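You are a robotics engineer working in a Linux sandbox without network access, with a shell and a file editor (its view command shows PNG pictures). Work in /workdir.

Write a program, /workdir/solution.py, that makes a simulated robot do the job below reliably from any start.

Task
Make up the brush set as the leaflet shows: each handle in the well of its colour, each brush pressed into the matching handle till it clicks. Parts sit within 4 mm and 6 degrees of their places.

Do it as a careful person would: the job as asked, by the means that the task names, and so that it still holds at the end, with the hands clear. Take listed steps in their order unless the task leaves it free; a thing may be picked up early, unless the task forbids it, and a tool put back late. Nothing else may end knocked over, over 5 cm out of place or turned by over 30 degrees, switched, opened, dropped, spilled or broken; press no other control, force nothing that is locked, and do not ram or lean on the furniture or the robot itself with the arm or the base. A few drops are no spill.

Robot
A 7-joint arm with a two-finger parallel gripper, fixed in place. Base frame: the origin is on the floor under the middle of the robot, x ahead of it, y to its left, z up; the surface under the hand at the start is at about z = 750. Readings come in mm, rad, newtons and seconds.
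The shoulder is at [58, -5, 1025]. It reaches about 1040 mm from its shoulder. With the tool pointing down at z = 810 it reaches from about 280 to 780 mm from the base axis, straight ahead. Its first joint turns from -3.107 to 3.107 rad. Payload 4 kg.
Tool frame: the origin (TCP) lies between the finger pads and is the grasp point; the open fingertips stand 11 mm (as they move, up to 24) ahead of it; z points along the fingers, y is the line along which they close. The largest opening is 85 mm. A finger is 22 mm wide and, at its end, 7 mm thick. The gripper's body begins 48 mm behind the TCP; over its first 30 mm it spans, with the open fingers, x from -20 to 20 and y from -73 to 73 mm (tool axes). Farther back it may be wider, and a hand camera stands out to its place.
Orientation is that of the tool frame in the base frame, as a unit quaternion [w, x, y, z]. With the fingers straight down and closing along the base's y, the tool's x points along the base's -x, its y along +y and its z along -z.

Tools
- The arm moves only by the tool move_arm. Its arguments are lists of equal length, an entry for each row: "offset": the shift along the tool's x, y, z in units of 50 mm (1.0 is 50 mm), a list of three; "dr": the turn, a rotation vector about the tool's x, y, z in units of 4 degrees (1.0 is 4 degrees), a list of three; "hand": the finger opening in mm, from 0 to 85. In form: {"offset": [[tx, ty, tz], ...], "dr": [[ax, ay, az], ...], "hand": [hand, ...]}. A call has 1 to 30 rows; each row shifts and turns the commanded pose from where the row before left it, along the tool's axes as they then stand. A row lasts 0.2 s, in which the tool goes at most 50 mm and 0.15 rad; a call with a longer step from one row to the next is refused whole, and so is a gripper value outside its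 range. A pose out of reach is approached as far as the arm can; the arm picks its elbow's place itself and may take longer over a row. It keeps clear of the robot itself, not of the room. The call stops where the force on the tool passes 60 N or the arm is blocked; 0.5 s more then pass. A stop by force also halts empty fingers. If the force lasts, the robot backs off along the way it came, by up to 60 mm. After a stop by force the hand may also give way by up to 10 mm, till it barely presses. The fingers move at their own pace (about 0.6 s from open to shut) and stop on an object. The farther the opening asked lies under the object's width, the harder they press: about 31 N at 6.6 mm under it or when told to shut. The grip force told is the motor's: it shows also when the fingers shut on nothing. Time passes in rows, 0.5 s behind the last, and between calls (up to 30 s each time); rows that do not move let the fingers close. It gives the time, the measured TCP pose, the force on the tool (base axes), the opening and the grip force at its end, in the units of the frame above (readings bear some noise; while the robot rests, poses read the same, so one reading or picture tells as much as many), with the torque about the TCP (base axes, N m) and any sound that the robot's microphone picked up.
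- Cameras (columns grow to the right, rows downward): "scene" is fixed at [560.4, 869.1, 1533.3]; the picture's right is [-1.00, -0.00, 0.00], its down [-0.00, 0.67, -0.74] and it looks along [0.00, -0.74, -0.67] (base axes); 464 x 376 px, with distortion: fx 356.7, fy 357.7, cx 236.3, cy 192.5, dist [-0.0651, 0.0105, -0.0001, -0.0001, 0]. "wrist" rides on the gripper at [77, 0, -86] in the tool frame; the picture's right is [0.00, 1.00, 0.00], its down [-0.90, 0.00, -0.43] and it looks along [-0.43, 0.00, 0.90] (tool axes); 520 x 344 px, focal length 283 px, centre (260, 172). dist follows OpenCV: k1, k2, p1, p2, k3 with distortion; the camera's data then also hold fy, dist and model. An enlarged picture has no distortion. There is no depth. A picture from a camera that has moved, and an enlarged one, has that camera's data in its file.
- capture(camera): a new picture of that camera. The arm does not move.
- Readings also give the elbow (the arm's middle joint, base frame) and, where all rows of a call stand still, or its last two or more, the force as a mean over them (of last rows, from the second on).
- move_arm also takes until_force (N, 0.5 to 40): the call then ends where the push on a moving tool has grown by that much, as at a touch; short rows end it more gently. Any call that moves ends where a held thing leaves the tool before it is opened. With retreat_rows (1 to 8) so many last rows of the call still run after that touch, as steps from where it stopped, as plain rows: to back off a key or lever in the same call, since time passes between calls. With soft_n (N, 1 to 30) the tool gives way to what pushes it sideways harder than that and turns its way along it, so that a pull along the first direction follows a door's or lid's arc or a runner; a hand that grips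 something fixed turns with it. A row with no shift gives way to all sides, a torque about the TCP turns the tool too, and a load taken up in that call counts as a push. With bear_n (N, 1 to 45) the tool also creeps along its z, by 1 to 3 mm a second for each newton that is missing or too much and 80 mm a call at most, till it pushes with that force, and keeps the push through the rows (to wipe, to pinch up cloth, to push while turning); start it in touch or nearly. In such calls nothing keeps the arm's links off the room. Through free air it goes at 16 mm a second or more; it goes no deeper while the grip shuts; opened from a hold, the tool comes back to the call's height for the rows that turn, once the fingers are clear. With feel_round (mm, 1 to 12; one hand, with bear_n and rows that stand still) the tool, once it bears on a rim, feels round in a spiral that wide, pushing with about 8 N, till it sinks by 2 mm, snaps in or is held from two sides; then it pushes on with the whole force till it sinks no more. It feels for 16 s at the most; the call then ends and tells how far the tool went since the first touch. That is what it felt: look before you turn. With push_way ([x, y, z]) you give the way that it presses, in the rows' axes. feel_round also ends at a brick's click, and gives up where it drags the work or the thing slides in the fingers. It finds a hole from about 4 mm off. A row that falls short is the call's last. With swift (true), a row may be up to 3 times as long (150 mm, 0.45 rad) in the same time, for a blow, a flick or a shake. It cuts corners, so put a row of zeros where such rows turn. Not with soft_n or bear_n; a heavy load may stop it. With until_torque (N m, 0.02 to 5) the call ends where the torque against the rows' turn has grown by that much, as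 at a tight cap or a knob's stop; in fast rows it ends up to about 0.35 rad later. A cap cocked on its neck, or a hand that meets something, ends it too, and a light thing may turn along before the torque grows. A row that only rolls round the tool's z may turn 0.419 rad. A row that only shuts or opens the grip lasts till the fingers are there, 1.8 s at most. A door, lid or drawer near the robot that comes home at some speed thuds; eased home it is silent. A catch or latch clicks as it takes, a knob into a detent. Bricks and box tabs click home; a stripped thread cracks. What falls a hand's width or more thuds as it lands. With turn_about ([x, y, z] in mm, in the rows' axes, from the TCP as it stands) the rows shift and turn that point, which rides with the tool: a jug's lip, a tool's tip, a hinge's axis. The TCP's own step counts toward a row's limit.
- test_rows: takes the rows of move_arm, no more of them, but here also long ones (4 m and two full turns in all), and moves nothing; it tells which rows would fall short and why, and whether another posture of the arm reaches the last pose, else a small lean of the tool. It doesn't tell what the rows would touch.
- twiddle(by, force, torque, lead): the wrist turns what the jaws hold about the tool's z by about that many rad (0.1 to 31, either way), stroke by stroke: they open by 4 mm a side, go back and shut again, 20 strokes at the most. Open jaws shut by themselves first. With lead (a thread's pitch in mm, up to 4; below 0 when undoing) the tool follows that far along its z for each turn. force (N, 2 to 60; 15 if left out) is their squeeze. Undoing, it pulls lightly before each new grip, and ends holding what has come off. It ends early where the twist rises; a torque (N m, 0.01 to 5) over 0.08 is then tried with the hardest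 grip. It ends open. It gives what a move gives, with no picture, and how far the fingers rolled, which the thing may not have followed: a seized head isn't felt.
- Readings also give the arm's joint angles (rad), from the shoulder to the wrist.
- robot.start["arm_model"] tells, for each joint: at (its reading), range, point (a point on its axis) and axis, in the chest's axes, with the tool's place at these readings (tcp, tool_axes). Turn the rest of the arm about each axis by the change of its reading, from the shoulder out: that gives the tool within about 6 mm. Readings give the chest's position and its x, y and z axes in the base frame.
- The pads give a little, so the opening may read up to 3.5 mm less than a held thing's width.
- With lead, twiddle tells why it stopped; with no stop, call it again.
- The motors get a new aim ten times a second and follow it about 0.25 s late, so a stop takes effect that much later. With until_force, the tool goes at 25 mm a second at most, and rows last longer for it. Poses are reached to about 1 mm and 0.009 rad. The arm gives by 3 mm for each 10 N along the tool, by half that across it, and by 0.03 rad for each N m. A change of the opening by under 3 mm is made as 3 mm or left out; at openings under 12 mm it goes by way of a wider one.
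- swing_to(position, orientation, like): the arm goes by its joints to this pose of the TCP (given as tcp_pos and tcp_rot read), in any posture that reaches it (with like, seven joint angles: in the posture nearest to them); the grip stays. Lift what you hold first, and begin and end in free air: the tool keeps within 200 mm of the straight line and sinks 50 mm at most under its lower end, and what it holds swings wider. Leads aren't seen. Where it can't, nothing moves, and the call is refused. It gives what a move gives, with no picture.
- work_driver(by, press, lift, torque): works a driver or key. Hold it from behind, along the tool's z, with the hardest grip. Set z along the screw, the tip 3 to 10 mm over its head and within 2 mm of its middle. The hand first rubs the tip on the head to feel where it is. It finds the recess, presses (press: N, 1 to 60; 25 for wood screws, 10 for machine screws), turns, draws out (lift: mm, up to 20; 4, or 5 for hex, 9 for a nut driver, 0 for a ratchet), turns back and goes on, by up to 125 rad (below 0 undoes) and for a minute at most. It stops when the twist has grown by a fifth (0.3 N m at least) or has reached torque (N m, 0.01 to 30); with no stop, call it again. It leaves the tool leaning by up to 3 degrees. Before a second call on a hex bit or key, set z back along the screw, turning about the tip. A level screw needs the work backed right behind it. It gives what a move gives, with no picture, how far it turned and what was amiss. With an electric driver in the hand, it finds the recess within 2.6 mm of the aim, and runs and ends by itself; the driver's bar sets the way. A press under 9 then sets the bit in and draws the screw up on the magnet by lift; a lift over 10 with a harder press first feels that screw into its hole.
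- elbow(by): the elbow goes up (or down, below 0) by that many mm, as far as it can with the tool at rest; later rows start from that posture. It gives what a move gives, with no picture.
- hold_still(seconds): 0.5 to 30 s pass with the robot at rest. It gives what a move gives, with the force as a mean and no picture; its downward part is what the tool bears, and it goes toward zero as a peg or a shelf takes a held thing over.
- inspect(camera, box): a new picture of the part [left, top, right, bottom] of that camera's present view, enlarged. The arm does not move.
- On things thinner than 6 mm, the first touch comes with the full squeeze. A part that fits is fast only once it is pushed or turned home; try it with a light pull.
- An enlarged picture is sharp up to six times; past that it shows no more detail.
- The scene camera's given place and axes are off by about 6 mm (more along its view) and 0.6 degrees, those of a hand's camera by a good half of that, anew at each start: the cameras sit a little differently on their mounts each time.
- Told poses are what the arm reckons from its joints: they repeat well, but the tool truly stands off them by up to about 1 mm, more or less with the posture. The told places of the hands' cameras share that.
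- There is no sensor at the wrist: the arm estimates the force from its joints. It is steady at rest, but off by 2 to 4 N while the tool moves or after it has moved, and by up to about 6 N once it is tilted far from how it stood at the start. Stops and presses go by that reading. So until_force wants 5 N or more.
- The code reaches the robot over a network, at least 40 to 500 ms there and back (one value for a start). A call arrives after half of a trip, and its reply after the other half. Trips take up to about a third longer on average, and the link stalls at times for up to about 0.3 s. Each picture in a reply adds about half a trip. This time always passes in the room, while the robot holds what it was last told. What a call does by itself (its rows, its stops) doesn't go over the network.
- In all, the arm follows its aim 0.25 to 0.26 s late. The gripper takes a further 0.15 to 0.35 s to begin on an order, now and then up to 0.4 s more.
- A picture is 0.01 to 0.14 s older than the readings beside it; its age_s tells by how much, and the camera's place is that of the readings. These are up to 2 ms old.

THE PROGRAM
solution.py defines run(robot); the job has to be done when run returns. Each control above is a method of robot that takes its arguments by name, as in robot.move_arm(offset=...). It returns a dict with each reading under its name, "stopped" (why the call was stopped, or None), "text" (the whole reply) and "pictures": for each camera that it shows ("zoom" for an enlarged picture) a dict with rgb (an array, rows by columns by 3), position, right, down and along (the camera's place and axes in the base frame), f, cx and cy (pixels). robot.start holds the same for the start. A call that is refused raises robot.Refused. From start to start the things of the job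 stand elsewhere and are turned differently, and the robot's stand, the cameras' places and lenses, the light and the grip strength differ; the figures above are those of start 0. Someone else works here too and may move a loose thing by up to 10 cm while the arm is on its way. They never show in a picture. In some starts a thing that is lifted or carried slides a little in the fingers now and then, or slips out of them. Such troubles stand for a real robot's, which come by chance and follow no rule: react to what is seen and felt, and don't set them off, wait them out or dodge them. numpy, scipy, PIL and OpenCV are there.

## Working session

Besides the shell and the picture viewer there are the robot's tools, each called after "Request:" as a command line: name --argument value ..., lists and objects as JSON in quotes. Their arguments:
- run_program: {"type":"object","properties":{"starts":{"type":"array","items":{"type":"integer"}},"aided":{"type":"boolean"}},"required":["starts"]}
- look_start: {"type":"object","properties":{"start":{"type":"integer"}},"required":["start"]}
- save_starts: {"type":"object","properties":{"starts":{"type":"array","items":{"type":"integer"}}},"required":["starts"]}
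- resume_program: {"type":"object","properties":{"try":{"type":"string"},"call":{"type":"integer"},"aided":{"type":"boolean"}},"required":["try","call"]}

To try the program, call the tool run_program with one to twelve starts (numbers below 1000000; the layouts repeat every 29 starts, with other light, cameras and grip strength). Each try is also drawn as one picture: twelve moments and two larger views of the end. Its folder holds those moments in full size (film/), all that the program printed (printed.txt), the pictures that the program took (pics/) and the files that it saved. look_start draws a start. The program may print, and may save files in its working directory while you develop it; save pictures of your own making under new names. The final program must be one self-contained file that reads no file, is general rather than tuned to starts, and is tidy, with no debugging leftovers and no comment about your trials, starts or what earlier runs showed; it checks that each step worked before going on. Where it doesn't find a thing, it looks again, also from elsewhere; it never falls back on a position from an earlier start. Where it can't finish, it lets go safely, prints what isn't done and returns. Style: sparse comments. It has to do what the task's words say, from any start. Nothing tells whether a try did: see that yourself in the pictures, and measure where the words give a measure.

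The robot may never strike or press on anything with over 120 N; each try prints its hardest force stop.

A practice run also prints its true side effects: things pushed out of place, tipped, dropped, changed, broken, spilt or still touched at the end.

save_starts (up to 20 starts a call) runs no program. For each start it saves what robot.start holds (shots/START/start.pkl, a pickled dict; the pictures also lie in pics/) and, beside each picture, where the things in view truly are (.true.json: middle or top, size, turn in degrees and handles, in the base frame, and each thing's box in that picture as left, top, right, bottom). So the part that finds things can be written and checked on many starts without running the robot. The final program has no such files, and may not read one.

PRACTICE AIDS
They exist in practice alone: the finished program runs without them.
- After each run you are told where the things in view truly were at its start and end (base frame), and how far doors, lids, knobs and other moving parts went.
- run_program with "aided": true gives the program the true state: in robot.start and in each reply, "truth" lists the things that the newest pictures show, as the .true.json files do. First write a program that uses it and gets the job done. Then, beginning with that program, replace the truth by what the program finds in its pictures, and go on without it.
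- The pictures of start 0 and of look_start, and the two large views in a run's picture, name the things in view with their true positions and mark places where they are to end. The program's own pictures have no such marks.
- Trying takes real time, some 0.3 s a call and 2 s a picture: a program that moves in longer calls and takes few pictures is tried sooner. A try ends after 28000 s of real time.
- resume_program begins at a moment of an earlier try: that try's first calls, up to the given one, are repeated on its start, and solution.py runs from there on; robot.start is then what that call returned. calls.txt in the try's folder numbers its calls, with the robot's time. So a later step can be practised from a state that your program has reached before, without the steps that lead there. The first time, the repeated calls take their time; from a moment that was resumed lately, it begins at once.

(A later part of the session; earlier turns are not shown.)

```bash
cd /workdir && cat build.sh && wc -l src/*.py && python3 dev/summ.py 021 | head -100
```

```text
#!/bin/sh
# build.sh dev|final
cd /workdir
if [ "$1" = final ]; then cat src/[0-9]*.py | grep -v '^ *dbg[_a-z]*(' > solution.py
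else cat src/[0-9]*.py dev/dbg.py > solution.py; fi
python3 -m py_compile solution.py && wc -l solution.py
  126 src/10_base.py
  156 src/15_shapes.py
  134 src/20_arm.py
  207 src/30_view.py
  208 src/40_find.py
  137 src/50_plan.py
  534 src/60_job.py
 1502 total
== 021_start104 examines 13 picks 13 noway 0 fmax 2.9 tilt 0  750.3 cpu 75.0
    72.5 secure blue brush
    649.9 MISS blue brush -0.8
== 021_start108 examines 13 picks 13 noway 0 fmax 2.7 tilt 0  667.8 cpu 78.76
== 021_start109 examines 12 picks 12 noway 0 fmax 3.1 tilt 0  653.2 cpu 74.51
    blue brush  571.7 held 0.49 [-0.5 -0.3 1. ] 0.89 0.88 err [ 0.9 0.8 -1.3] tilt 1/1
== 021_start110 examines 12 picks 12 noway 0 fmax 3.8 tilt 0  738.3 cpu 74.2
== 021_start111 examines 14 picks 14 noway 0 fmax 9.0 tilt 0  827.6 cpu 100.06
    206.4 low elbow 951.9 865.0
    406.4 neighbour purple brush 21.26 0.93 err [ 4.4  4.5 -6. ] tilt 94/90
    512.0 TROUBLE stopped in row 8: the held thing left the tool; the commanded pose is now the measured one
     595.8 survey 20 [('
    745.5 MISS blue brush 0.3
== 021_start65 examines 14 picks 13 noway 0 fmax 0.7 tilt 0  677.6 cpu 75.07
    110.9 weakplan red handle 0.7
     226.0 confirm yellow handle 0.83 [ 0.2 0.3 -3.3] [-0.004 -0.012 1. 
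     265.1 confirm green handle 0.87 [-0.1 0.4 -3.3] [-0.006 -0.007 1. 
    519.7 MISS green brush 1.5
== 021_start72 examines 12 picks 12 noway 0 fmax 5.2 tilt 0  640.1 cpu 71.31
    552.5 MISS blue brush 0.3
== 021_start86 examines 20 picks 14 noway 1 fmax 4.3 tilt 0 1212.7 cpu 164.86
    220.2 examine orange handle 0.54 21.25 err [ -2.7  -1.8 -13.6] tilt 77/90
    220.2 TROUBLE no way to take the orange handle
     328.9 survey 20 [('
    377.1 examine orange handle 0.56 13.27 err [-1.7  2.5 -5.1] tilt 103/90
    423.1 examine orange handle 0.48 28.06 err [ -4.2   3.6 -12.5] tilt 67/90
    423.1 TROUBLE the orange handle is not where it was
     524.9 survey 20 [('
    570.2 examine orange handle 0.66 0.64 err [-0.5  0.3 -0.5] tilt 90/90
    995.3 aligned [ 0.6 -1.2  5.3] [0.006 0.005 1.   ]
== 021_start87 examines 13 picks 13 noway 0 fmax 1.8 tilt 0  965.0 cpu 85.0
    364.0 TROUBLE stopped in row 17: the held thing left the tool; the commanded pose is now the measured one
== 021_start89 examines 15 picks 15 noway 0 fmax 3.4 tilt 0 1203.7 cpu 110.83
    250.3 TROUBLE stopped in row 6: the held thing left the tool; the commanded pose is now the measured one
    362.9 TROUBLE stopped in row 7: the held thing left the tool; the commanded pose is now the measured one
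    1023.9   reply None ['out of reach, approached as far as the arm can: row 3 (row 3: joint 7 at its end (1 is at the shoulder); sho
    1029.9 TROUBLE stopped in row 4: the held thing left the tool; the commanded pose is now the measured one
    1130.2   reply None ['out of reach, approached as far as the arm can: row 4 (row 4: joint 7 at its end (1 is at the shoulder); sho
== 021_start92 examines 13 picks 13 noway 0 fmax 1.9 tilt 0  778.2 cpu 73.39
    73.8 secure purple brush
== 021_start99 examines 13 picks 13 noway 0 fmax 5.2 tilt 0  716.0 cpu 77.69
    orange brush  443.5 held 0.47 [ 0.4 -0.6 -0.7] 0.91 0.91 err [ 1.2 1.4 -0.2] tilt 1/0
```

```bash
cd /workdir && cat src/10_base.py src/15_shapes.py src/20_arm.py
```

```text
"""Makes up the tube brush set: handles into their wells, then brushes into the handles."""
from collections import Counter
from contextlib import suppress
from dataclasses import dataclass, replace
from functools import lru_cache
from itertools import chain, product

import cv2
import numpy as np
from scipy import ndimage
from scipy.optimize import least_squares
from scipy.spatial.transform import Rotation

COLOURS = ("red", "orange", "yellow", "green", "blue", "purple")
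TABLE_Z = 750.0

# Kit sizes in mm. Kit frame: origin on the table under the stand's middle, x to the back, y to the red end.
STAND_TOP, WELL_FLOOR, BOARD_TOP, RACK_TOP = 44.0, 18.0, 12.0, 28.0
WELL_X, WELL_R, PITCH = 8.0, 9.65, 46.0
LABEL_X, LABEL_HALF = -18.5, (9.5, 15.5)
PAINT = np.array([[.80, .15, .17], [.95, .48, .15], [.95, .80, .20], [.22, .62, .33], [.18, .37, .78], [.48, .22, .66]])
BOARD = (-270, -330, -50), (80, 330, BOARD_TOP)
RACKS = ((-220, -305, 0), (-40, -195, RACK_TOP)), ((-220, 195, 0), (-40, 305, RACK_TOP))
STAND = (-40, -150, 0), (40, 150, STAND_TOP)
BACKDROP = (115, -900, 0), (400, 900, 900)
CARTON_SIZE = (220.0, 240.0, 110.0)
HANDLE_LENGTH, HANDLE_R, GROOVE_PITCH = 70.0, 9.0, 5.0
HANDLE_RINGS = [(0.0, 7.2), (2.0, 8.55), (5.0, 9.0), (69.0, 9.0), (70.0, 8.0)]
BRUSH_LENGTH, PLUG_LENGTH, BRISTLES = 121.0, 14.0, (57.0, 114.0)
BRISTLE_R = (6.0, 8.0, 10.0, 12.5, 15.0, 18.0)
COLLAR = [(14.0, 6.27), (22.9, 6.27), (25.8, 3.2)]
BEAD = [(114.0, 2.7), (118.0, 2.7), (120.0, 1.9), (121.0, 0.5)]

# For each colour, the least saturation at each hue; wood and cardboard lie between orange and yellow.
TINTS = (((-16, -10, 8, 11), (1, .32, .32, .4)), ((11, 19, 21.5, 23.5, 27, 31), (.4, .4, .55, .72, .76, 1)),
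         ((34, 38, 40.5, 50, 66), (1, .66, .52, .54, .44)), ((66, 80, 150, 165), (.36, .26, .25, 1)),
         ((190, 200, 248), (1, .2, .17)), ((252, 300, 335, 344), (.17, .17, .25, 1)))
PLAIN, HIDDEN = 6, 7
BOARD_PAINT = np.array([1.18, 1.0, 0.8])

# Camera stations over the kit (x, y, turn); the second round is for what the first has missed.
SURVEYS = (((-130, 300), (-130, 100), (-130, -100), (-130, -300), (-260, -340), (-260, -120), (-260, 100),
            (-260, 320), (-390, 280), (-390, 0), (-390, -280)),
           ((-330, -330, -1.6), (-130, -400, -1.6), (-20, -330, -1.6), (-130, -60, -1.6), (-330, 60, -1.6),
            (-330, 380, -1.6), (-160, 400, -1.6), (-20, 300, -1.6), (-20, 0, -1.6)))
HOVER, ROLL, RELEASE = 24, 16, 10
# Spots to feel for an opening (ahead of the camera, sideways), in rounds; depth is what a camera tells least well.
NUDGES = (((0, 0), (3, 0), (-3, 0)), ((0, 0), (5.5, 0), (-5.5, 0)), ((1, 2.5), (1, -2.5), (-2, 2.5), (-2, -2.5)))
PRESSES = (18, 28, 38)
FAIR_MERIT = 1.0
OUT_OF_REACH = "out of reach"
# The wrist's least distance from the shoulder, and the elbow's least height.
FOLDED, LOW_ELBOW = 265.0, TABLE_Z + 210

UP = np.array([0.0, 0.0, 1.0])
DOWN = np.diag([-1.0, 1.0, -1.0])


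def vec(*values):
    return np.array(values, float)


def unit(v):
    return v / np.maximum(np.linalg.norm(v, axis=-1, keepdims=True), 1e-9)


def turn(rotvec):
    return Rotation.from_rotvec(rotvec).as_matrix()


def rotvec(matrix):
    return Rotation.from_matrix(matrix).as_rotvec()


def wrap(angle):
    return (angle + np.pi) % (2 * np.pi) - np.pi


def heading(v):
    return np.arctan2(v[..., 1], v[..., 0])


def across(axis):
    """Two unit vectors at right angles to the axis and to each other."""
    first = unit(np.cross(axis, UP if abs(axis[2]) < 0.9 else vec(1, 0, 0)))
    return first, np.cross(axis, first)


def aimed(azimuth, lean):
    """Tool axes for fingers that lean from straight down towards the azimuth, camera on the low side."""
    return turn(UP * azimuth) @ turn(vec(0, -lean, 0)) @ DOWN


def well_y(colour):
    return PITCH * (2.5 - colour)


@dataclass
class Pose:
    pos: np.ndarray
    rot: np.ndarray

    def out(self, points):
        return self.pos + np.asarray(points, float) @ self.rot.T

    def into(self, points):
        return (np.asarray(points, float) - self.pos) @ self.rot

    def moved(self, shift):
        return Pose(self.pos + shift, self.rot)

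    def at_height(self, z):
        return Pose(vec(self.pos[0], self.pos[1], z), self.rot)

    def near(self, other, distance, angle):
        return np.linalg.norm(self.pos - other.pos) < distance and np.linalg.norm(rotvec(self.rot.T @ other.rot)) < angle

    @property
    def yaw(self):
        return heading(self.rot[:, 0])


class Trouble(Exception):
    """A step did not work as planned."""




@dataclass
class Part:
    """A handle or a brush. The axis runs from the foot, which goes in first, to the top."""
    brush: bool
    colour: int
    foot: np.ndarray
    axis: np.ndarray
    grasp: str = "body"

    @property
    def key(self):
        return self.brush, self.colour

    @property
    def name(self):
        return COLOURS[self.colour] + (" brush" if self.brush else " handle")

    @property
    def length(self):
        return BRUSH_LENGTH if self.brush else HANDLE_LENGTH

    @property
    def radius(self):
        return BRISTLE_R[self.colour] if self.brush else HANDLE_R

    @property
    def body(self):
        """The thick stretch of the axis."""
        return BRISTLES if self.brush else (0.0, HANDLE_LENGTH)

    @property
    def width(self):
        """What the fingers have between them."""
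        return {"body": 2 * self.radius, "collar": 2 * COLLAR[0][1], "ends": self.length}[self.grasp]

    @property
    def middle(self):
        return self.at(self.length / 2)

    @property
    def pieces(self):
        """The coloured convex pieces, as rings (place on the axis, radius); the body comes first."""
        if self.brush:
            low, high, radius = *BRISTLES, self.radius - 0.3
            return [[(low, 0.6 * radius), (low + 2, radius), (high - 2, radius), (high, 0.6 * radius)], COLLAR, BEAD]
        return [HANDLE_RINGS]

    @property
    def slabs(self):
        """The whole part as short cylinders, two rings each."""
        cuts = np.linspace(*self.body, 5)
        slabs = [[(low, self.radius), (high, self.radius)] for low, high in zip(cuts, cuts[1:])]
        if self.brush:
            slabs += [[(0, 3.5), (PLUG_LENGTH, 3.5)], COLLAR[::2], [(25, 2), (BRISTLES[0], 2)], BEAD[::2]]
        return slabs

    @property
    def skin(self):
        return np.vstack([self.rings(slab, 12) for slab in self.slabs])

    def at(self, place):
        return self.foot + np.multiply.outer(place, self.axis)

    def rings(self, rings, count=24, grow=0.0):
        angles = np.arange(count) * 2 * np.pi / count
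        circle = np.column_stack([np.cos(angles), np.sin(angles)]) @ across(self.axis)
        return np.vstack([self.at(place) + (radius + grow) * circle for place, radius in rings])

    def out(self, pose):
        return replace(self, foot=pose.out(self.foot), axis=pose.rot @ self.axis)

    def into(self, pose):
        return replace(self, foot=pose.into(self.foot), axis=self.axis @ pose.rot)

    def slid(self, slide, swing):
        """For a part in the tool frame: slid along its axis and swung between the pads."""
        rot = turn(vec(0, swing, 0))
        return self.out(Pose(10 * UP - rot @ (10 * UP + slide * self.axis), rot))

    def distance(self, point, stretch=None):
        """From the point to the axis, or to a stretch of it."""
        return np.linalg.norm(point - self.at(np.clip((point - self.foot) @ self.axis, *(stretch or (0, self.length)))))

    def gap(self, other):
        """The larger of the distances between the two parts' like ends."""
        return max(np.linalg.norm(self.at(s) - other.at(s)) for s in (0, self.length))


@dataclass
class Box:
    frame: Pose
    low: tuple
    high: tuple

    @property
    def lid(self):
        (x0, y0, _), (x1, y1, top) = self.low, self.high
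        return self.frame.out([[x0, y0, top], [x1, y0, top], [x1, y1, top], [x0, y1, top]])

    def top_at(self, points):
        local = self.frame.into(points)[..., :2]
        inside = ((local > self.low[:2]) & (local < self.high[:2])).all(-1)
        return np.where(inside, self.frame.pos[2] + self.high[2], self.frame.pos[2])

    def hides(self, eye, points):
        """Whether the box stands between the eye and each point."""
        start = self.frame.into(eye)
        ways = self.frame.into(points) - start + 1e-6
        low, high = (np.add(self.low, 1.5) - start) / ways, (np.subtract(self.high, 1.5) - start) / ways
        return np.minimum(low, high).max(-1) < np.minimum(np.maximum(low, high).min(-1), 1)


def finger_tip(opening):
    """How far the fingertips stand ahead of the TCP: the fingers shut along an arc."""
    return np.sqrt(57.5 ** 2 - (opening / 2 - 5.5) ** 2) - 33


def finger_sections(opening):
    """Cross-sections of both fingers in the tool frame: z, x from, x to, y from, y to."""
    tip, half = finger_tip(opening), opening / 2
    finger = np.array([[tip, -11, 11, half, half + 7], [tip - 7, -11, 11, half, half + 14],
                       [tip - 32, -11, 11, half, half + 16], [tip - 43, -14, 14, half, half + 32],
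                       [tip - 60, -20, 20, half, half + 33], [-72, -20, 20, 0, max(66, half + 31)]])
    return [finger, finger * [1, 1, 1, -1, -1]]


HAND_SECTIONS = [np.array(sections, float) for sections in (
    [[-46, -20, 20, -38, 38], [-72, -20, 20, -66, 66], [-95, -38, 38, -45, 45], [-340, -45, 45, -45, 45]],
    [[-82, -57, 0, -25, 25], [-127, -57, 0, -25, 25]],
    [[-68, 60, 75, -16, 16], [-82, 20, 98, -16, 16], [-120, 20, 98, -16, 16]],
    [[-133, 0, 78, -50, 50], [-177, 0, 78, -50, 50]])]


def corners(sections):
    return sections[:, [[1, 3, 0], [2, 3, 0], [2, 4, 0], [1, 4, 0]]]


def surface(solids, spacing):
    points = []
    for sections in solids:
        for near, far in zip(sections, sections[1:]):
            sizes = np.abs([far[0] - near[0], far[2] - far[1], far[4] - far[3]])
            grid = np.stack(np.meshgrid(*(np.linspace(0, 1, int(size / spacing) + 2) for size in sizes)), -1)
            t, u, v = grid[(grid % 1 == 0).any(-1)].T
            z, x0, x1, y0, y1 = (near + t[:, None] * (far - near)).T
            points.append(np.column_stack([x0 + u * (x1 - x0), y0 + v * (y1 - y0), z]))
    return np.vstack(points)


@lru_cache(maxsize=32)
def hand_skin(*openings):
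    """Points on the hand in the tool frame, with the fingers at each of the openings."""
    fingers = [finger for opening in openings for finger in finger_sections(opening)]
    return np.unique(np.vstack([surface(fingers, 9.0), surface(HAND_SECTIONS, 16.0)]).round(1), axis=0)
def lean_and_yaw(rot):
    axis = np.cross(-UP, rot[:, 2])
    lean = unit(axis) * np.arctan2(np.linalg.norm(axis), -rot[2, 2])
    return lean, heading((turn(-lean) @ rot @ DOWN)[:, 0])


def between(start, end, winding=0, step=50.0, arc=False):
    """Poses from start (left out) to end, straight or round the base. The roll takes so many extra turns."""
    (lean0, yaw0), (lean1, yaw1) = lean_and_yaw(start.rot), lean_and_yaw(end.rot)
    roll = wrap(yaw1 - yaw0) + 2 * np.pi * winding
    angle = np.hypot(roll, np.linalg.norm(lean1 - lean0)) + 0.3 * np.linalg.norm(lean1 - lean0)
    sweep = wrap(heading(end.pos) - heading(start.pos)) if arc else 0.0
    way = turn(-UP * sweep) @ end.pos - start.pos
    length = np.linalg.norm(way) + abs(sweep) * max(np.hypot(*start.pos[:2]), np.hypot(*end.pos[:2]))
    count = max(1, int(np.ceil(max(length / step, angle / 0.14))))
    return [Pose(turn(UP * sweep * s) @ (start.pos + s * way),
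                 turn(lean0 + s * (lean1 - lean0)) @ turn(UP * (yaw0 + s * roll)) @ DOWN)
            for s in np.arange(1, count + 1) / count]


class Arm:
    """Keeps track of the commanded pose and turns lists of poses into rows."""

    def __init__(self, robot):
        self.robot = robot
        self.hand = 85.0
        self.clicked = False
        self.take(robot.start)
        self.aim = self.pose
        model = robot.start["arm_model"]
        joints = np.array(model["point"]) + robot.start["chest position"]
        self.shoulder = joints[1]
        self.span = np.linalg.norm(joints[3] - joints[1]) + np.linalg.norm(joints[5] - joints[3])
        self.hand_length = np.linalg.norm(np.subtract(model["point"][5], model["tcp"]))

    def take(self, reply):
        w, x, y, z = reply["tcp_rot"]
        self.pose = Pose(np.array(reply["tcp_pos"], float), Rotation.from_quat([x, y, z, w]).as_matrix())
        self.force = np.array(reply["contact_force"], float)
        self.opening = reply["opening"]
        self.joints, self.elbow = np.array(reply["joint angles"], float), reply["elbow"][2]
        self.stopped = reply["stopped"] or (OUT_OF_REACH if OUT_OF_REACH in reply["text"] else "")
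        self.clicked |= "snap" in reply["text"] or "click" in reply["text"]
        dbg_reply(self, reply)

    def stretch(self, pos, rot):
        return np.linalg.norm(pos - self.hand_length * rot[..., 2] - self.shoulder, axis=-1)

    def slack(self, pos, rot):
        """How far the arm stays from being fully stretched or folded, in mm."""
        return np.minimum(self.span - self.stretch(pos, rot), self.stretch(pos, rot) - FOLDED)

    def windings(self, end):
        """Extra turns of the roll on the way to the pose, those first that suit the last joint's range."""
        roll = wrap(lean_and_yaw(end.rot)[1] - lean_and_yaw(self.aim.rot)[1])
        after = self.joints[6] + roll - wrap(heading(end.pos) - heading(self.aim.pos))
        other = -1 if after > 0 else 1
        return (0, other) if abs(after) < np.pi + 0.2 else (other, 0)

    def rows(self, poses):
        pairs = list(zip([self.aim] + poses, poses))
        return dict(offset=[(a.into(b.pos) / 50).tolist() for a, b in pairs],
                    dr=[(np.degrees(rotvec(a.rot.T @ b.rot)) / 4).tolist() for a, b in pairs],
                    hand=[float(self.hand)] * len(poses))

    def can_follow(self, poses):
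        if min(self.stretch(pose.pos, pose.rot) for pose in poses) < FOLDED - 5:
            return False
        kept = [poses[i] for i in np.unique(np.linspace(0, len(poses) - 1, 30).round().astype(int))]
        try:
            return "fall short" not in self.robot.test_rows(**self.rows(kept))["text"]
        except self.robot.Refused:
            return False

    def follow(self, poses, **options):
        """Runs through the poses, one a row. False if the call was stopped or a row fell short."""
        while poses:
            poses = between(self.aim, poses[0]) + poses[1:]
            chunk, poses = poses[:30], poses[30:]
            self.take(self.robot.move_arm(**self.rows(chunk), **options))
            self.aim = chunk[-1]
            dbg_sync(self)
            if self.stopped or not (options or self.aim.near(self.pose, 3.0, 0.013)):
                self.aim = self.pose
            if self.stopped:
                return False
        return True

    def sweep(self, poses):
        """As follow, in legs; a leg that swings the elbow low is taken back and counts as out of reach."""
        while poses:
            start, before = self.aim, self.elbow
            angle = (before - TABLE_Z - 60) / 350
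            count = next((i for i, pose in enumerate(poses) if i and not start.near(pose, np.inf, angle)), len(poses))
            leg, poses = poses[:count], poses[count:]
            if not self.follow(leg):
                return False
            if self.elbow < min(LOW_ELBOW, before - 10):
                dbg("low elbow", before, self.elbow)
                self.follow(leg[-2::-1] + [start])
                self.stopped = self.stopped or OUT_OF_REACH
                return False
        return True

    def line(self, end, step=25.0, **options):
        return self.follow(between(self.aim, end, step=step), **options)

    def shift(self, by, step=25.0, **options):
        return self.line(self.aim.moved(by), step, **options)

    def grip(self, opening):
        self.hand = opening
        self.follow([self.aim])

    def home_in(self, goal, within=0.5, tip=np.zeros(3)):
        """Moves in free air until the tip, as measured, is where the goal has it. False if it stays off."""
        for _ in range(3):
            if np.linalg.norm(goal.out(tip) - self.pose.out(tip)) < within and goal.near(self.aim, 5.0, 0.005):
                break
            end = goal.moved(self.aim.out(tip) - self.pose.out(tip))
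            if not self.follow(between(self.aim, end.moved(3 * UP), step=8.0) + [end]):
                break
        return np.linalg.norm(goal.out(tip) - self.pose.out(tip)) < within + 2 and goal.near(self.pose, 8.0, 0.03)

    def swing(self, end, like):
        x, y, z, w = Rotation.from_matrix(end.rot).as_quat().tolist()
        try:
            self.take(self.robot.swing_to(position=end.pos.tolist(), orientation=[w, x, y, z], like=like))
        except self.robot.Refused:
            return False
        self.aim = self.pose if self.stopped else end
        return not self.stopped
```

```bash
cd /workdir && cat src/30_view.py src/40_find.py
```

```text
class View:
    """A picture with its camera. The mount's error (shift, then turn, in camera axes) is taken out."""

    def __init__(self, picture, mount=np.zeros(6), gain=np.ones(3)):
        raw = picture["rgb"].astype(np.float32)
        self.rgb = np.where(raw > 250, raw, np.minimum(raw * gain, 255)).astype(np.float32)
        self.told = Pose(np.array(picture["position"], float), Rotation.from_matrix(
            np.column_stack([picture["right"], picture["down"], picture["along"]])).as_matrix())
        self.focal = vec(picture["f"], picture.get("fy", picture["f"]))
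        self.centre = vec(picture["cx"], picture["cy"])
        self.dist = picture.get("dist", (0.0, 0.0))
        self.size = vec(*self.rgb.shape[1::-1])
        self.remount(mount)
        hue, saturation, value = cv2.split(cv2.cvtColor(cv2.GaussianBlur(self.rgb, (0, 0), 0.6), cv2.COLOR_RGB2HSV))
        self.tint = np.full(hue.shape, PLAIN, np.uint8)
        self.boxes = []
        strength = saturation * (0.8 + value / 730) - 2 / (value + 1)
        for colour, (hues, least) in enumerate(TINTS):
            mask = (strength > np.interp((hue + 16) % 360 - 16, hues, least, 2, 2)).astype(np.uint8)
            mask = cv2.morphologyEx(mask, cv2.MORPH_CLOSE, np.ones((3, 3))) * (self.tint == PLAIN)
            self.tint[cv2.morphologyEx(mask, cv2.MORPH_OPEN, np.ones((3, 3))) > 0] = colour

    def remount(self, mount):
        self.camera = Pose(self.told.out(mount[:3]), self.told.rot @ turn(mount[3:]))

    def project(self, points):
        local = self.camera.into(points)
        flat = local[..., :2] / np.maximum(local[..., 2:], 1.0)
        if self.dist[0]:
            square = np.minimum((flat ** 2).sum(-1, keepdims=True), 2.0)
            flat = flat * (1 + self.dist[0] * square + self.dist[1] * square ** 2)
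        return self.centre + self.focal * flat

    def scale(self, point):
        """Pixels for each mm at that point."""
        return self.focal[0] / max(self.camera.into(point)[2], 1.0)

    def inside(self, uv, margin=1.0):
        return ((uv > margin) & (uv < self.size - margin)).all(-1)

    def hide(self, points):
        """Marks a convex thing's pixels as telling nothing about the parts."""
        if self.camera.into(points)[..., 2].min() > 3:
            hull = cv2.convexHull(self.project(points).reshape(-1, 2).astype(np.int32))
            cv2.fillConvexPoly(self.tint, hull, HIDDEN)

    def sees(self, points):
        free = self.camera.into(points)[..., 2] > 20
        for box in self.boxes:
            free &= ~box.hides(self.camera.pos, points)
        return free

    def tints(self, uv):
        col, row = np.moveaxis(np.clip(uv, 0, self.size - 1).astype(int), -1, 0)
        return np.where(self.inside(uv, 0), self.tint[row, col], HIDDEN)

    def sample(self, uv, image=None):
        grid = (uv - 0.5).astype(np.float32)
        grid = grid if grid.ndim == 3 else grid[None]
        values = cv2.remap(self.rgb if image is None else image, grid, None, cv2.INTER_LINEAR)
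        return values if uv.ndim == 3 else values[0]

    def strips(self, uv, normals, reach, image=None):
        """The picture along short lines through the points, from inside to outside."""
        steps = np.arange(-np.ceil(reach), np.ceil(reach) + 0.1, 0.5)
        return steps, self.sample(uv[:, None] + normals[:, None] * steps[:, None], image)


def peaks(steps, response):
    """Place and height of each row's maximum, finer than the steps."""
    index = np.clip(response.argmax(1), 1, len(steps) - 2)
    before, top, after = (response[np.arange(len(index)), index + k] for k in (-1, 0, 1))
    fine = np.clip((before - after) / np.minimum(2 * (before - 2 * top + after), -1e-9), -1, 1)
    return steps[index] + fine * (steps[1] - steps[0]), top


def slope(values, sigma=2.0):
    return ndimage.gaussian_filter1d(values, sigma, axis=1, order=1, mode="nearest")


def stand_pattern(cell):
    x, y = np.meshgrid(np.arange(-33, 33.1, cell), np.arange(-141, 141.1, cell), indexing="ij")
    pattern = np.ones(x.shape + (3,), np.float32)
    for colour, paint in enumerate(PAINT):
        pattern[(abs(x - LABEL_X) < LABEL_HALF[0]) & (abs(y - well_y(colour)) < LABEL_HALF[1])] = paint
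        pattern[np.hypot(x - WELL_X, y - well_y(colour)) < WELL_R] = 0.25
    return cv2.GaussianBlur(pattern, (0, 0), 2.0 / cell)


def match_stand(view, centre, yaws, radius, cell):
    """Best match of the stand's top near the centre: score and kit frame."""
    pattern = stand_pattern(cell)
    xs, ys = (np.arange(-(radius // cell) - n // 2, radius // cell + n // 2 + 1) * cell for n in pattern.shape[:2])
    grid = np.stack(np.meshgrid(xs, ys, [STAND_TOP], indexing="ij"), -1)[:, :, 0]
    best = (-1.0, None)
    for yaw in yaws:
        frame = Pose(centre, turn(UP * yaw))
        flat = view.sample(view.project(frame.out(grid)))
        ripple = 3.0 * (np.indices(flat.shape).sum(0) % 2).astype(np.float32)
        _, score, _, (col, row) = cv2.minMaxLoc(cv2.matchTemplate(flat + ripple, pattern, cv2.TM_CCOEFF_NORMED))
        if score > best[0]:
            middle = vec(xs[row + pattern.shape[0] // 2], ys[col + pattern.shape[1] // 2], 0)
            best = (score, Pose(frame.out(middle), frame.rot))
    return best


def find_stand(view):
    score, kit = match_stand(view, vec(0, 0, TABLE_Z), np.radians(np.arange(0, 360, 5)), 1000, 5.5)
    return match_stand(view, kit.pos, kit.yaw + np.radians(np.arange(-5, 5.1, 1)), 20, 1.5)


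def stand_marks(wells=range(6), labels=range(6)):
    """Points on the edges of wells and labels with their outward directions, in the kit frame."""
    angles = np.arange(32) * np.pi / 16
    ring = np.column_stack([np.cos(angles), np.sin(angles), 0 * angles])
    points = [vec(WELL_X, well_y(c), STAND_TOP) + WELL_R * ring for c in wells]
    normals = [ring] * len(points)
    for colour in labels:
        for axis, spread in ((0, np.linspace(-10, 10, 7)), (1, np.linspace(-4, 4, 5))):
            for side in (-1, 1):
                normal = side * np.eye(3)[axis]
                middle = vec(LABEL_X, well_y(colour), STAND_TOP) + normal * LABEL_HALF[axis]
                points.append(middle + spread[:, None] * np.eye(3)[1 - axis])
                normals.append(np.tile(normal, (len(spread), 1)))
    return np.vstack(points), np.vstack(normals)


def image_normals(view, points, outward, tangents):
    uv = view.project(points)
    along = unit(view.project(points + 0.2 * tangents) - uv)
    normals = along[:, ::-1] * [1, -1]
    return uv, normals * np.sign(((view.project(points + 0.2 * outward) - uv) * normals).sum(1))[:, None]


def mark_edges(view, kit, marks, reach):
    """Where the marks' edges show: kit points, their picture places and picture normals."""
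    points, outward = kit.out(marks[0]), marks[1] @ kit.rot.T
    uv, normals = image_normals(view, points, outward, np.cross(outward, UP))
    pixels = max(3.0, reach * view.scale(kit.out(STAND_TOP * UP)))
    steps, strip = view.strips(uv, normals, pixels)
    offset, strength = peaks(steps, slope(strip.min(2)))
    good = view.inside(uv, pixels + 1) & (abs(offset) < pixels - 1)
    if good.any():
        good &= strength > max(2.0, 0.3 * np.percentile(strength[good], 75))
    return marks[0][good], (uv + normals * offset[:, None])[good], normals[good]


def calibrate(views, kit):
    """Fits the hand camera's mount and the kit frame to views of the stand."""
    marks = stand_marks()
    sigma = vec(4, 4, 6, 0.008, 0.008, 0.008, 50, 50, 3, 0.2)

    def frame(values):
        return Pose(vec(kit.pos[0], kit.pos[1], TABLE_Z) + values[6:9], turn(UP * (kit.yaw + values[9])))

    def errors(values):
        for view, _ in found:
            view.remount(values[:6])
        return np.concatenate([((view.project(frame(values).out(points)) - uv) * normals).sum(1)
                               for view, (points, uv, normals) in found] + [3 * values / sigma])

    matches = [(view, match_stand(view, kit.pos, [kit.yaw], 25, 1.0)) for view in views]
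    found = [(view, mark_edges(view, near, marks, 3.5)) for view, (score, near) in matches if score > 0.45]
    if len(found) < 3:
        raise Trouble("the stand shows in too few pictures")
    values = np.zeros(10)
    for _ in range(3):
        values = least_squares(errors, values, loss="soft_l1", f_scale=0.5, x_scale=sigma).x
        found = [(view, mark_edges(view, frame(values), marks, 3.0)) for view, _ in found]
    if np.median(abs(errors(values))) > 1.5:
        raise Trouble("the pictures of the stand don't agree")
    return values[:6], frame(values)


def white_balance(views, kit):
    """Gains that give the board its own colour."""
    board = kit.out(np.mgrid[-180:-60:5, -170:170:5, 12:13].reshape(3, -1).T)
    pixels = np.vstack([view.sample(view.project(board)) for view in views])
    pixels = pixels[(pixels.max(1) < 245) & (pixels.min(1) > 45)]
    return np.clip(BOARD_PAINT / np.median(pixels / pixels[:, 1:2], 0), 0.85, 1.15) if len(pixels) > 200 else np.ones(3)


def find_carton(views, kit, cell=2.0):
    """The carton beside the board, by the four edges of its top; None if none shows."""
    plane = np.moveaxis(np.mgrid[-600:200:cell, -800:800:cell, CARTON_SIZE[2]:CARTON_SIZE[2] + 1], 0, -1)[:, :, 0]
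    rises, count = np.zeros((2, *plane.shape[:2])), 1.0
    for view in views:
        uv = view.project(kit.out(plane))
        seen = ndimage.binary_erosion((view.tints(uv) != HIDDEN) & view.sees(kit.out(plane)), iterations=2)
        rises += seen * np.clip(np.gradient(np.log(view.sample(uv)[..., 0] + 10)), -0.12, 0.12)
        count = count + seen
    rows, cols = (int(size / cell) for size in CARTON_SIZE[:2])
    ends, sides = np.cumsum(rises[0] / count, 1), np.cumsum(rises[1] / count, 0)
    ends, sides = ends[:, cols:] - ends[:, :-cols], sides[rows:] - sides[:-rows]
    edges = np.stack([ends[:-rows], -ends[rows:], sides[:, :-cols], -sides[:, cols:]])
    score = np.sort(edges, 0)[1:3].sum(0) + 0.3 * edges.max(0)
    corner = plane[np.unravel_index(score.argmax(), score.shape)] * [1, 1, 0]
    return Box(kit, corner, corner + CARTON_SIZE) if score.max() > 4 else None


def mask_fingers(view, tool, opening):
    for finger in finger_sections(opening):
        rims = tool.out(corners(finger))
        for index in range(len(rims) - 2):
            view.hide(rims[index:index + 2])


def outline(view, part, spacing=1.5):
    """Points of the part's contour with their picture normals and the piece that each is on."""
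    points, normals, pieces, hulls = [], [], [], []
    for index, rings in enumerate(part.pieces):
        cloud = part.rings(rings)
        uv = view.project(cloud).astype(np.float32)
        if view.camera.into(cloud)[:, 2].min() < 20 or not view.inside(uv, -3000).all():
            return np.zeros((0, 3)), np.zeros((0, 2)), np.zeros(0, int)
        order = cv2.convexHull(uv, returnPoints=False)[:, 0]
        order = np.append(order, order[0])
        sides = np.diff(uv[order], axis=0)
        along = np.append(0, np.cumsum(np.linalg.norm(sides, axis=1)))
        stops = np.arange(0, along[-1], max(2.0, spacing * view.scale(cloud[0]) * (1 if index == 0 else 0.5)))
        points.append(np.column_stack([np.interp(stops, along, cloud[order, k]) for k in range(3)]))
        outward = unit(sides[:, ::-1] * [1, -1])
        normals.append(outward[np.searchsorted(along, stops, "right") - 1])
        pieces.append(np.full(len(stops), index))
        hulls.append((outward, (outward * uv[order[1:]]).sum(1)))
    points, normals, pieces = np.vstack(points), np.vstack(normals), np.concatenate(pieces)
    uv, free = view.project(points), view.sees(points)
    for index, (outward, limit) in enumerate(hulls):
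        free &= (pieces == index) | ((uv @ outward.T - limit).max(1) > 1.0 * view.scale(part.middle))
    return points[free], normals[free], pieces[free]


def part_edges(view, part, reach):
    """Contour points, where their edges show in the picture, the normals there, and weights."""
    points, normals, pieces = outline(view, part)
    uv, scale = view.project(points), view.scale(part.middle)
    seen = view.inside(uv, 3)
    points, normals, pieces, uv = points[seen], normals[seen], pieces[seen], uv[seen]
    if not len(points):
        return points, uv, normals, np.zeros(0)
    pixels = reach * scale + 2.5
    steps, colours = view.strips(uv, normals, pixels)
    tints = view.tints(uv[:, None] + normals[:, None] * steps[:, None])
    soft = (pieces == 0) & part.brush
    own = (tints == part.colour).astype(np.float32)
    response = np.where(soft[:, None], -slope(own, 2 + 1.5 * scale) * (2 + 1.5 * scale), -slope(own, 3) * 3) * 2.5
    if reach <= 1.0:
        change = np.linalg.norm(slope(np.sqrt(colours), 2), axis=2)
        response = np.where(soft[:, None], response, change * (ndimage.maximum_filter1d(response, 9) + 0.3) * 4)
    offset, strength = peaks(steps, response * np.exp(-0.5 * (steps / pixels) ** 2))
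    beyond = view.tints(uv + normals * (offset[:, None] + 2.5))
    good = (strength > 0.35) & (abs(offset) < pixels - 1) & ((beyond == PLAIN) | (beyond == part.colour))
    weights = np.where(soft, 0.4, 1.0) / (0.15 * scale + 0.5)
    return points[good], (uv + normals * offset[:, None])[good], normals[good], weights[good]


def fit_part(part, views, reaches=(6, 3, 1.5, 1), prior=None, doubt=(20.0, 20.0, 0.5)):
    """Fits the part's contour to the views. The prior's doubt: across and along its axis in mm, and in rad."""
    prior = prior or part
    frame = np.vstack([across(prior.axis), prior.axis])
    sigma = np.concatenate([np.ones(2) * doubt[0], [doubt[1]], np.ones(2) * doubt[2]])
    pivot = prior.at(np.mean(prior.body))

    def motion(values):
        rot = turn(values[3:] @ frame[:2])
        return Pose(pivot + values[:3] @ frame - rot @ pivot, rot)

    def errors(values):
        pose = motion(values)
        return np.concatenate([((view.project(pose.out(points)) - uv) * normals).sum(1) * weights
                               for view, points, uv, normals, weights in found])

    values = np.append(frame @ (part.at(np.mean(part.body)) - pivot), frame[:2] @ np.cross(prior.axis, part.axis))
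    for reach in reaches:
        pose = motion(values)
        edges = [(view, *part_edges(view, prior.out(pose), reach)) for view in views]
        found = [(view, pose.into(points), *rest) for view, points, *rest in edges]
        for _ in range(3):
            now = errors(values)
            slopes = np.column_stack([errors(values + step) - now for step in np.eye(5) * 1e-4]) * 1e4
            trust = 0.1 / (1 + (now / (1.5 * reach)) ** 2)
            values = values - np.linalg.solve((slopes.T * trust) @ slopes + np.diag(sigma ** -2),
                                              (slopes.T * trust) @ now + values / sigma ** 2)
    return prior.out(motion(values))


def fit_resting(part, views, reaches):
    """As fit_part, but a handle that stands or lies on a flat top does so exactly."""
    part = fit_part(part, views, reaches)
    floors = np.max([box.top_at(part.at([5, 35, 65])) for box in views[0].boxes], 0)
    height = part.middle[2] - floors[1]
    if part.brush or np.ptp(floors) > 1 and abs(part.axis[2]) < 0.96:
        return part
    if abs(part.axis[2]) > 0.96 and (15 if floors[1] > TABLE_Z + 20 else 0) < height < 55:
        axis, rest = UP * np.sign(part.axis[2]), HANDLE_LENGTH / 2
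    elif abs(part.axis[2]) < 0.2 and abs(height - HANDLE_R) < 3:
        axis, rest = unit(part.axis * [1, 1, 0]), HANDLE_R
    else:
        return part
    foot = part.middle + (rest - height) * UP - axis * HANDLE_LENGTH / 2
    doubt = (20.0, 0.1, 0.003) if axis[2] else ((20.0, 0.3), 20.0, (0.01, 0.5))
    return fit_part(replace(part, foot=foot, axis=axis), views, reaches, doubt=doubt)


def agreement(part, views, least=0.4, collar=0.25):
    """From 0 to 1: how well the contour has the part's colour inside and none outside. NaN if it is hidden."""
    hits, counts, whole = np.zeros(3), np.zeros(3), np.ones(3)
    for view in views:
        points, normals, pieces = outline(view, part)
        uv, scale = view.project(points), view.scale(part.middle)
        depth = np.where((pieces == 0) & part.brush, 3.0, 1.5)[:, None] * scale + 0.5
        inner, deep, outer = (view.tints(uv + normals * depth * k) for k in (-1, -1.8, 1))
        inner = np.where(deep == part.colour, deep, inner)
        known = ((inner == PLAIN) | (inner == part.colour)) & (outer != HIDDEN)
        hits += np.bincount(pieces, known & (inner == part.colour) & (outer != part.colour), 3)
        counts += np.bincount(pieces, np.where(known, 1, 0.15 * (inner < PLAIN)), 3)
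        whole = np.maximum(whole, np.bincount(pieces, minlength=3) * known.any())
    if counts[0] < least * max(whole[0], 25):
        return np.nan
    shares = vec(min(counts[0] / whole[0], 0.4) / 0.4 * 0.75 + 0.01, collar * part.brush, 0)
    return hits / (counts + 0.1 * whole) @ shares / shares.sum()


def snugness(part, view):
    """From 0 to 1: how much of the contour near the part's foot lies right on edges of the picture."""
    points, uv, normals, _ = part_edges(view, part, 1)
    misses = ((view.project(points) - uv) * normals).sum(1) / view.scale(part.at(15))
    near = [(some - part.foot) @ part.axis < 30 for some in (points, outline(view, part)[0])]
    return np.exp(-0.5 * (misses[near[0]] / 0.25) ** 2).sum() / (near[1].sum() + 1)


def right_way_round(handle, views):
    """The grooves are on the socket's half; without a clear sight of them, the upper end is the socket."""
    places, angles = np.arange(13, 57, 0.25), np.radians(np.arange(-60, 61, 10))[:, None, None]
    ripple = np.zeros(2)
    for view in views:
        side = unit(np.cross(handle.axis, view.camera.pos - handle.middle))
        skin = handle.at(places) + HANDLE_R * (np.cos(angles) * np.cross(side, handle.axis) + np.sin(angles) * side)
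        uv = view.project(skin)
        if np.linalg.norm(uv[6, -1] - uv[6, 0]) > 60:
            shade = np.log(view.sample(uv).sum(-1) + 30)
            change = np.clip(np.diff(shade, axis=1), -0.03, 0.03) * (view.tints(uv) == handle.colour)[:, 1:]
            wave = change * np.exp(2j * np.pi * places[1:] / GROOVE_PITCH)
            ripple += [abs(half.sum(1)).mean() for half in (wave[:, :80], wave[:, -80:])]
    turned = ripple[0] > ripple[1] if ripple.max() > 1.2 * ripple.min() + 0.1 else handle.axis[2] < -0.2
    return replace(handle, foot=handle.at(HANDLE_LENGTH), axis=-handle.axis) if turned else handle


def colour_clouds(views, cells, colours):
    """For each colour, the lumps of cells that show in that colour in nearly all views."""
    points = cells.reshape(-1, 3).astype(np.float32)
    votes = np.zeros((8, len(points)), np.uint8)
    for view in views:
        tints = view.tints(view.project(points))
        shown = np.flatnonzero(tints != HIDDEN)
        shown = shown[view.sees(points[shown])]
        votes[tints[shown], shown] += 1
    for colour in colours:
        solid = (votes[colour] >= 2) & (votes[colour] >= 2.5 * votes[PLAIN])
        lumps, count = ndimage.label(solid.reshape(cells.shape[:3]), np.ones((3, 3, 3)))
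        weights = np.where(solid, votes[colour].astype(float) ** 2, 0)
        sizes = np.bincount(lumps.ravel(), weights, count + 1)
        for lump in np.argsort(-sizes)[:5]:
            inside = lumps.ravel() == lump
            if lump and inside.sum() > 12:
                yield colour, points[inside].astype(float), weights[inside]


def first_guess(model, cloud, weights, views, scatter):
    """Searches for the resting pose, with the body's middle in the cloud, that covers most of the part's colour."""
    random = np.random.default_rng(0)
    low, high = model.body
    ring = 0.6 * model.radius * np.array([[1, 0], [0, 1], [-1, 0], [0, -1]])
    probes = [(place, *offset, 1) for place in np.linspace(low + 4, high - 4, 4) for offset in ring]
    probes += [(np.mean(COLLAR, 0)[0], 0, 0, 5)] if model.brush else []
    probes = np.array(probes) - [(low + high) / 2, 0, 0, 0]
    value = np.zeros(8)
    value[[model.colour, PLAIN]] = 1, -1
    centres = cloud[random.choice(len(cloud), 3000, p=weights / weights.sum())]
    axes = 0.1 * UP + scatter * random.normal(size=(3000, 3))
    for spread in (3.0, 2.0, 1.0, 0.0):
        axes = unit(axes)
        side = unit(np.cross(axes, [0.1, 0.2, 1.0]))
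        points = centres[:, None] + probes[:, :3] @ np.stack([axes, side, np.cross(axes, side)], 1)
        score = sum(value[view.tints(view.project(points))] for view in views) @ probes[:, 3]
        feet = centres - axes * (low + high) / 2
        lowest = np.minimum(feet[:, 2], feet[:, 2] + axes[:, 2] * model.length) - TABLE_Z
        resting = (lowest > -4) & (lowest < 85) & (axes[:, 2] > -0.6)
        best = np.argsort(-np.where(resting, score, -1e6))[:60].repeat(12)
        centres = centres[best] + spread * random.normal(size=(len(best), 3))
        axes = axes[best] + 0.03 * spread * random.normal(size=(len(best), 3))
    return replace(model, foot=feet[best[0]], axis=axes[0])


def find_parts(views, cells, wanted):
    """The wanted handles and brushes that show among the cells, by key."""
    candidates = []
    for colour, cloud, weights in colour_clouds(views, cells, {colour for _, colour in wanted}):
        centre = np.average(cloud, 0, weights)
        if any(score > 0.8 and part.colour == colour and part.distance(centre) < 15 for score, part in candidates):
            continue
        near = [view for view in views if view.sees(centre + 10 * UP) and view.inside(view.project(centre), -20)]
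        for brush in (False, True) if near else ():
            for scatter in (0.003, vec(2, 2, 0.2), 1.0):
                guess = first_guess(Part(brush, colour, centre, UP), cloud, weights, near, scatter)
                part = fit_resting(guess, near, (6, 3, 2))
                candidates.append((np.nan_to_num(agreement(part, near)), part))
    found = {}
    for score, part in sorted(candidates, key=lambda entry: -entry[0]):
        centre = part.at(np.mean(part.body))
        taken = any(other.distance(centre) < 14 if other.colour == part.colour else other.distance(centre, other.body) < 10
                    for other in found.values())
        if score > 0.45 and part.key not in found and not taken:
            found[part.key] = part if part.brush else right_way_round(part, [])
    return {key: part for key, part in found.items() if key in wanted}
```

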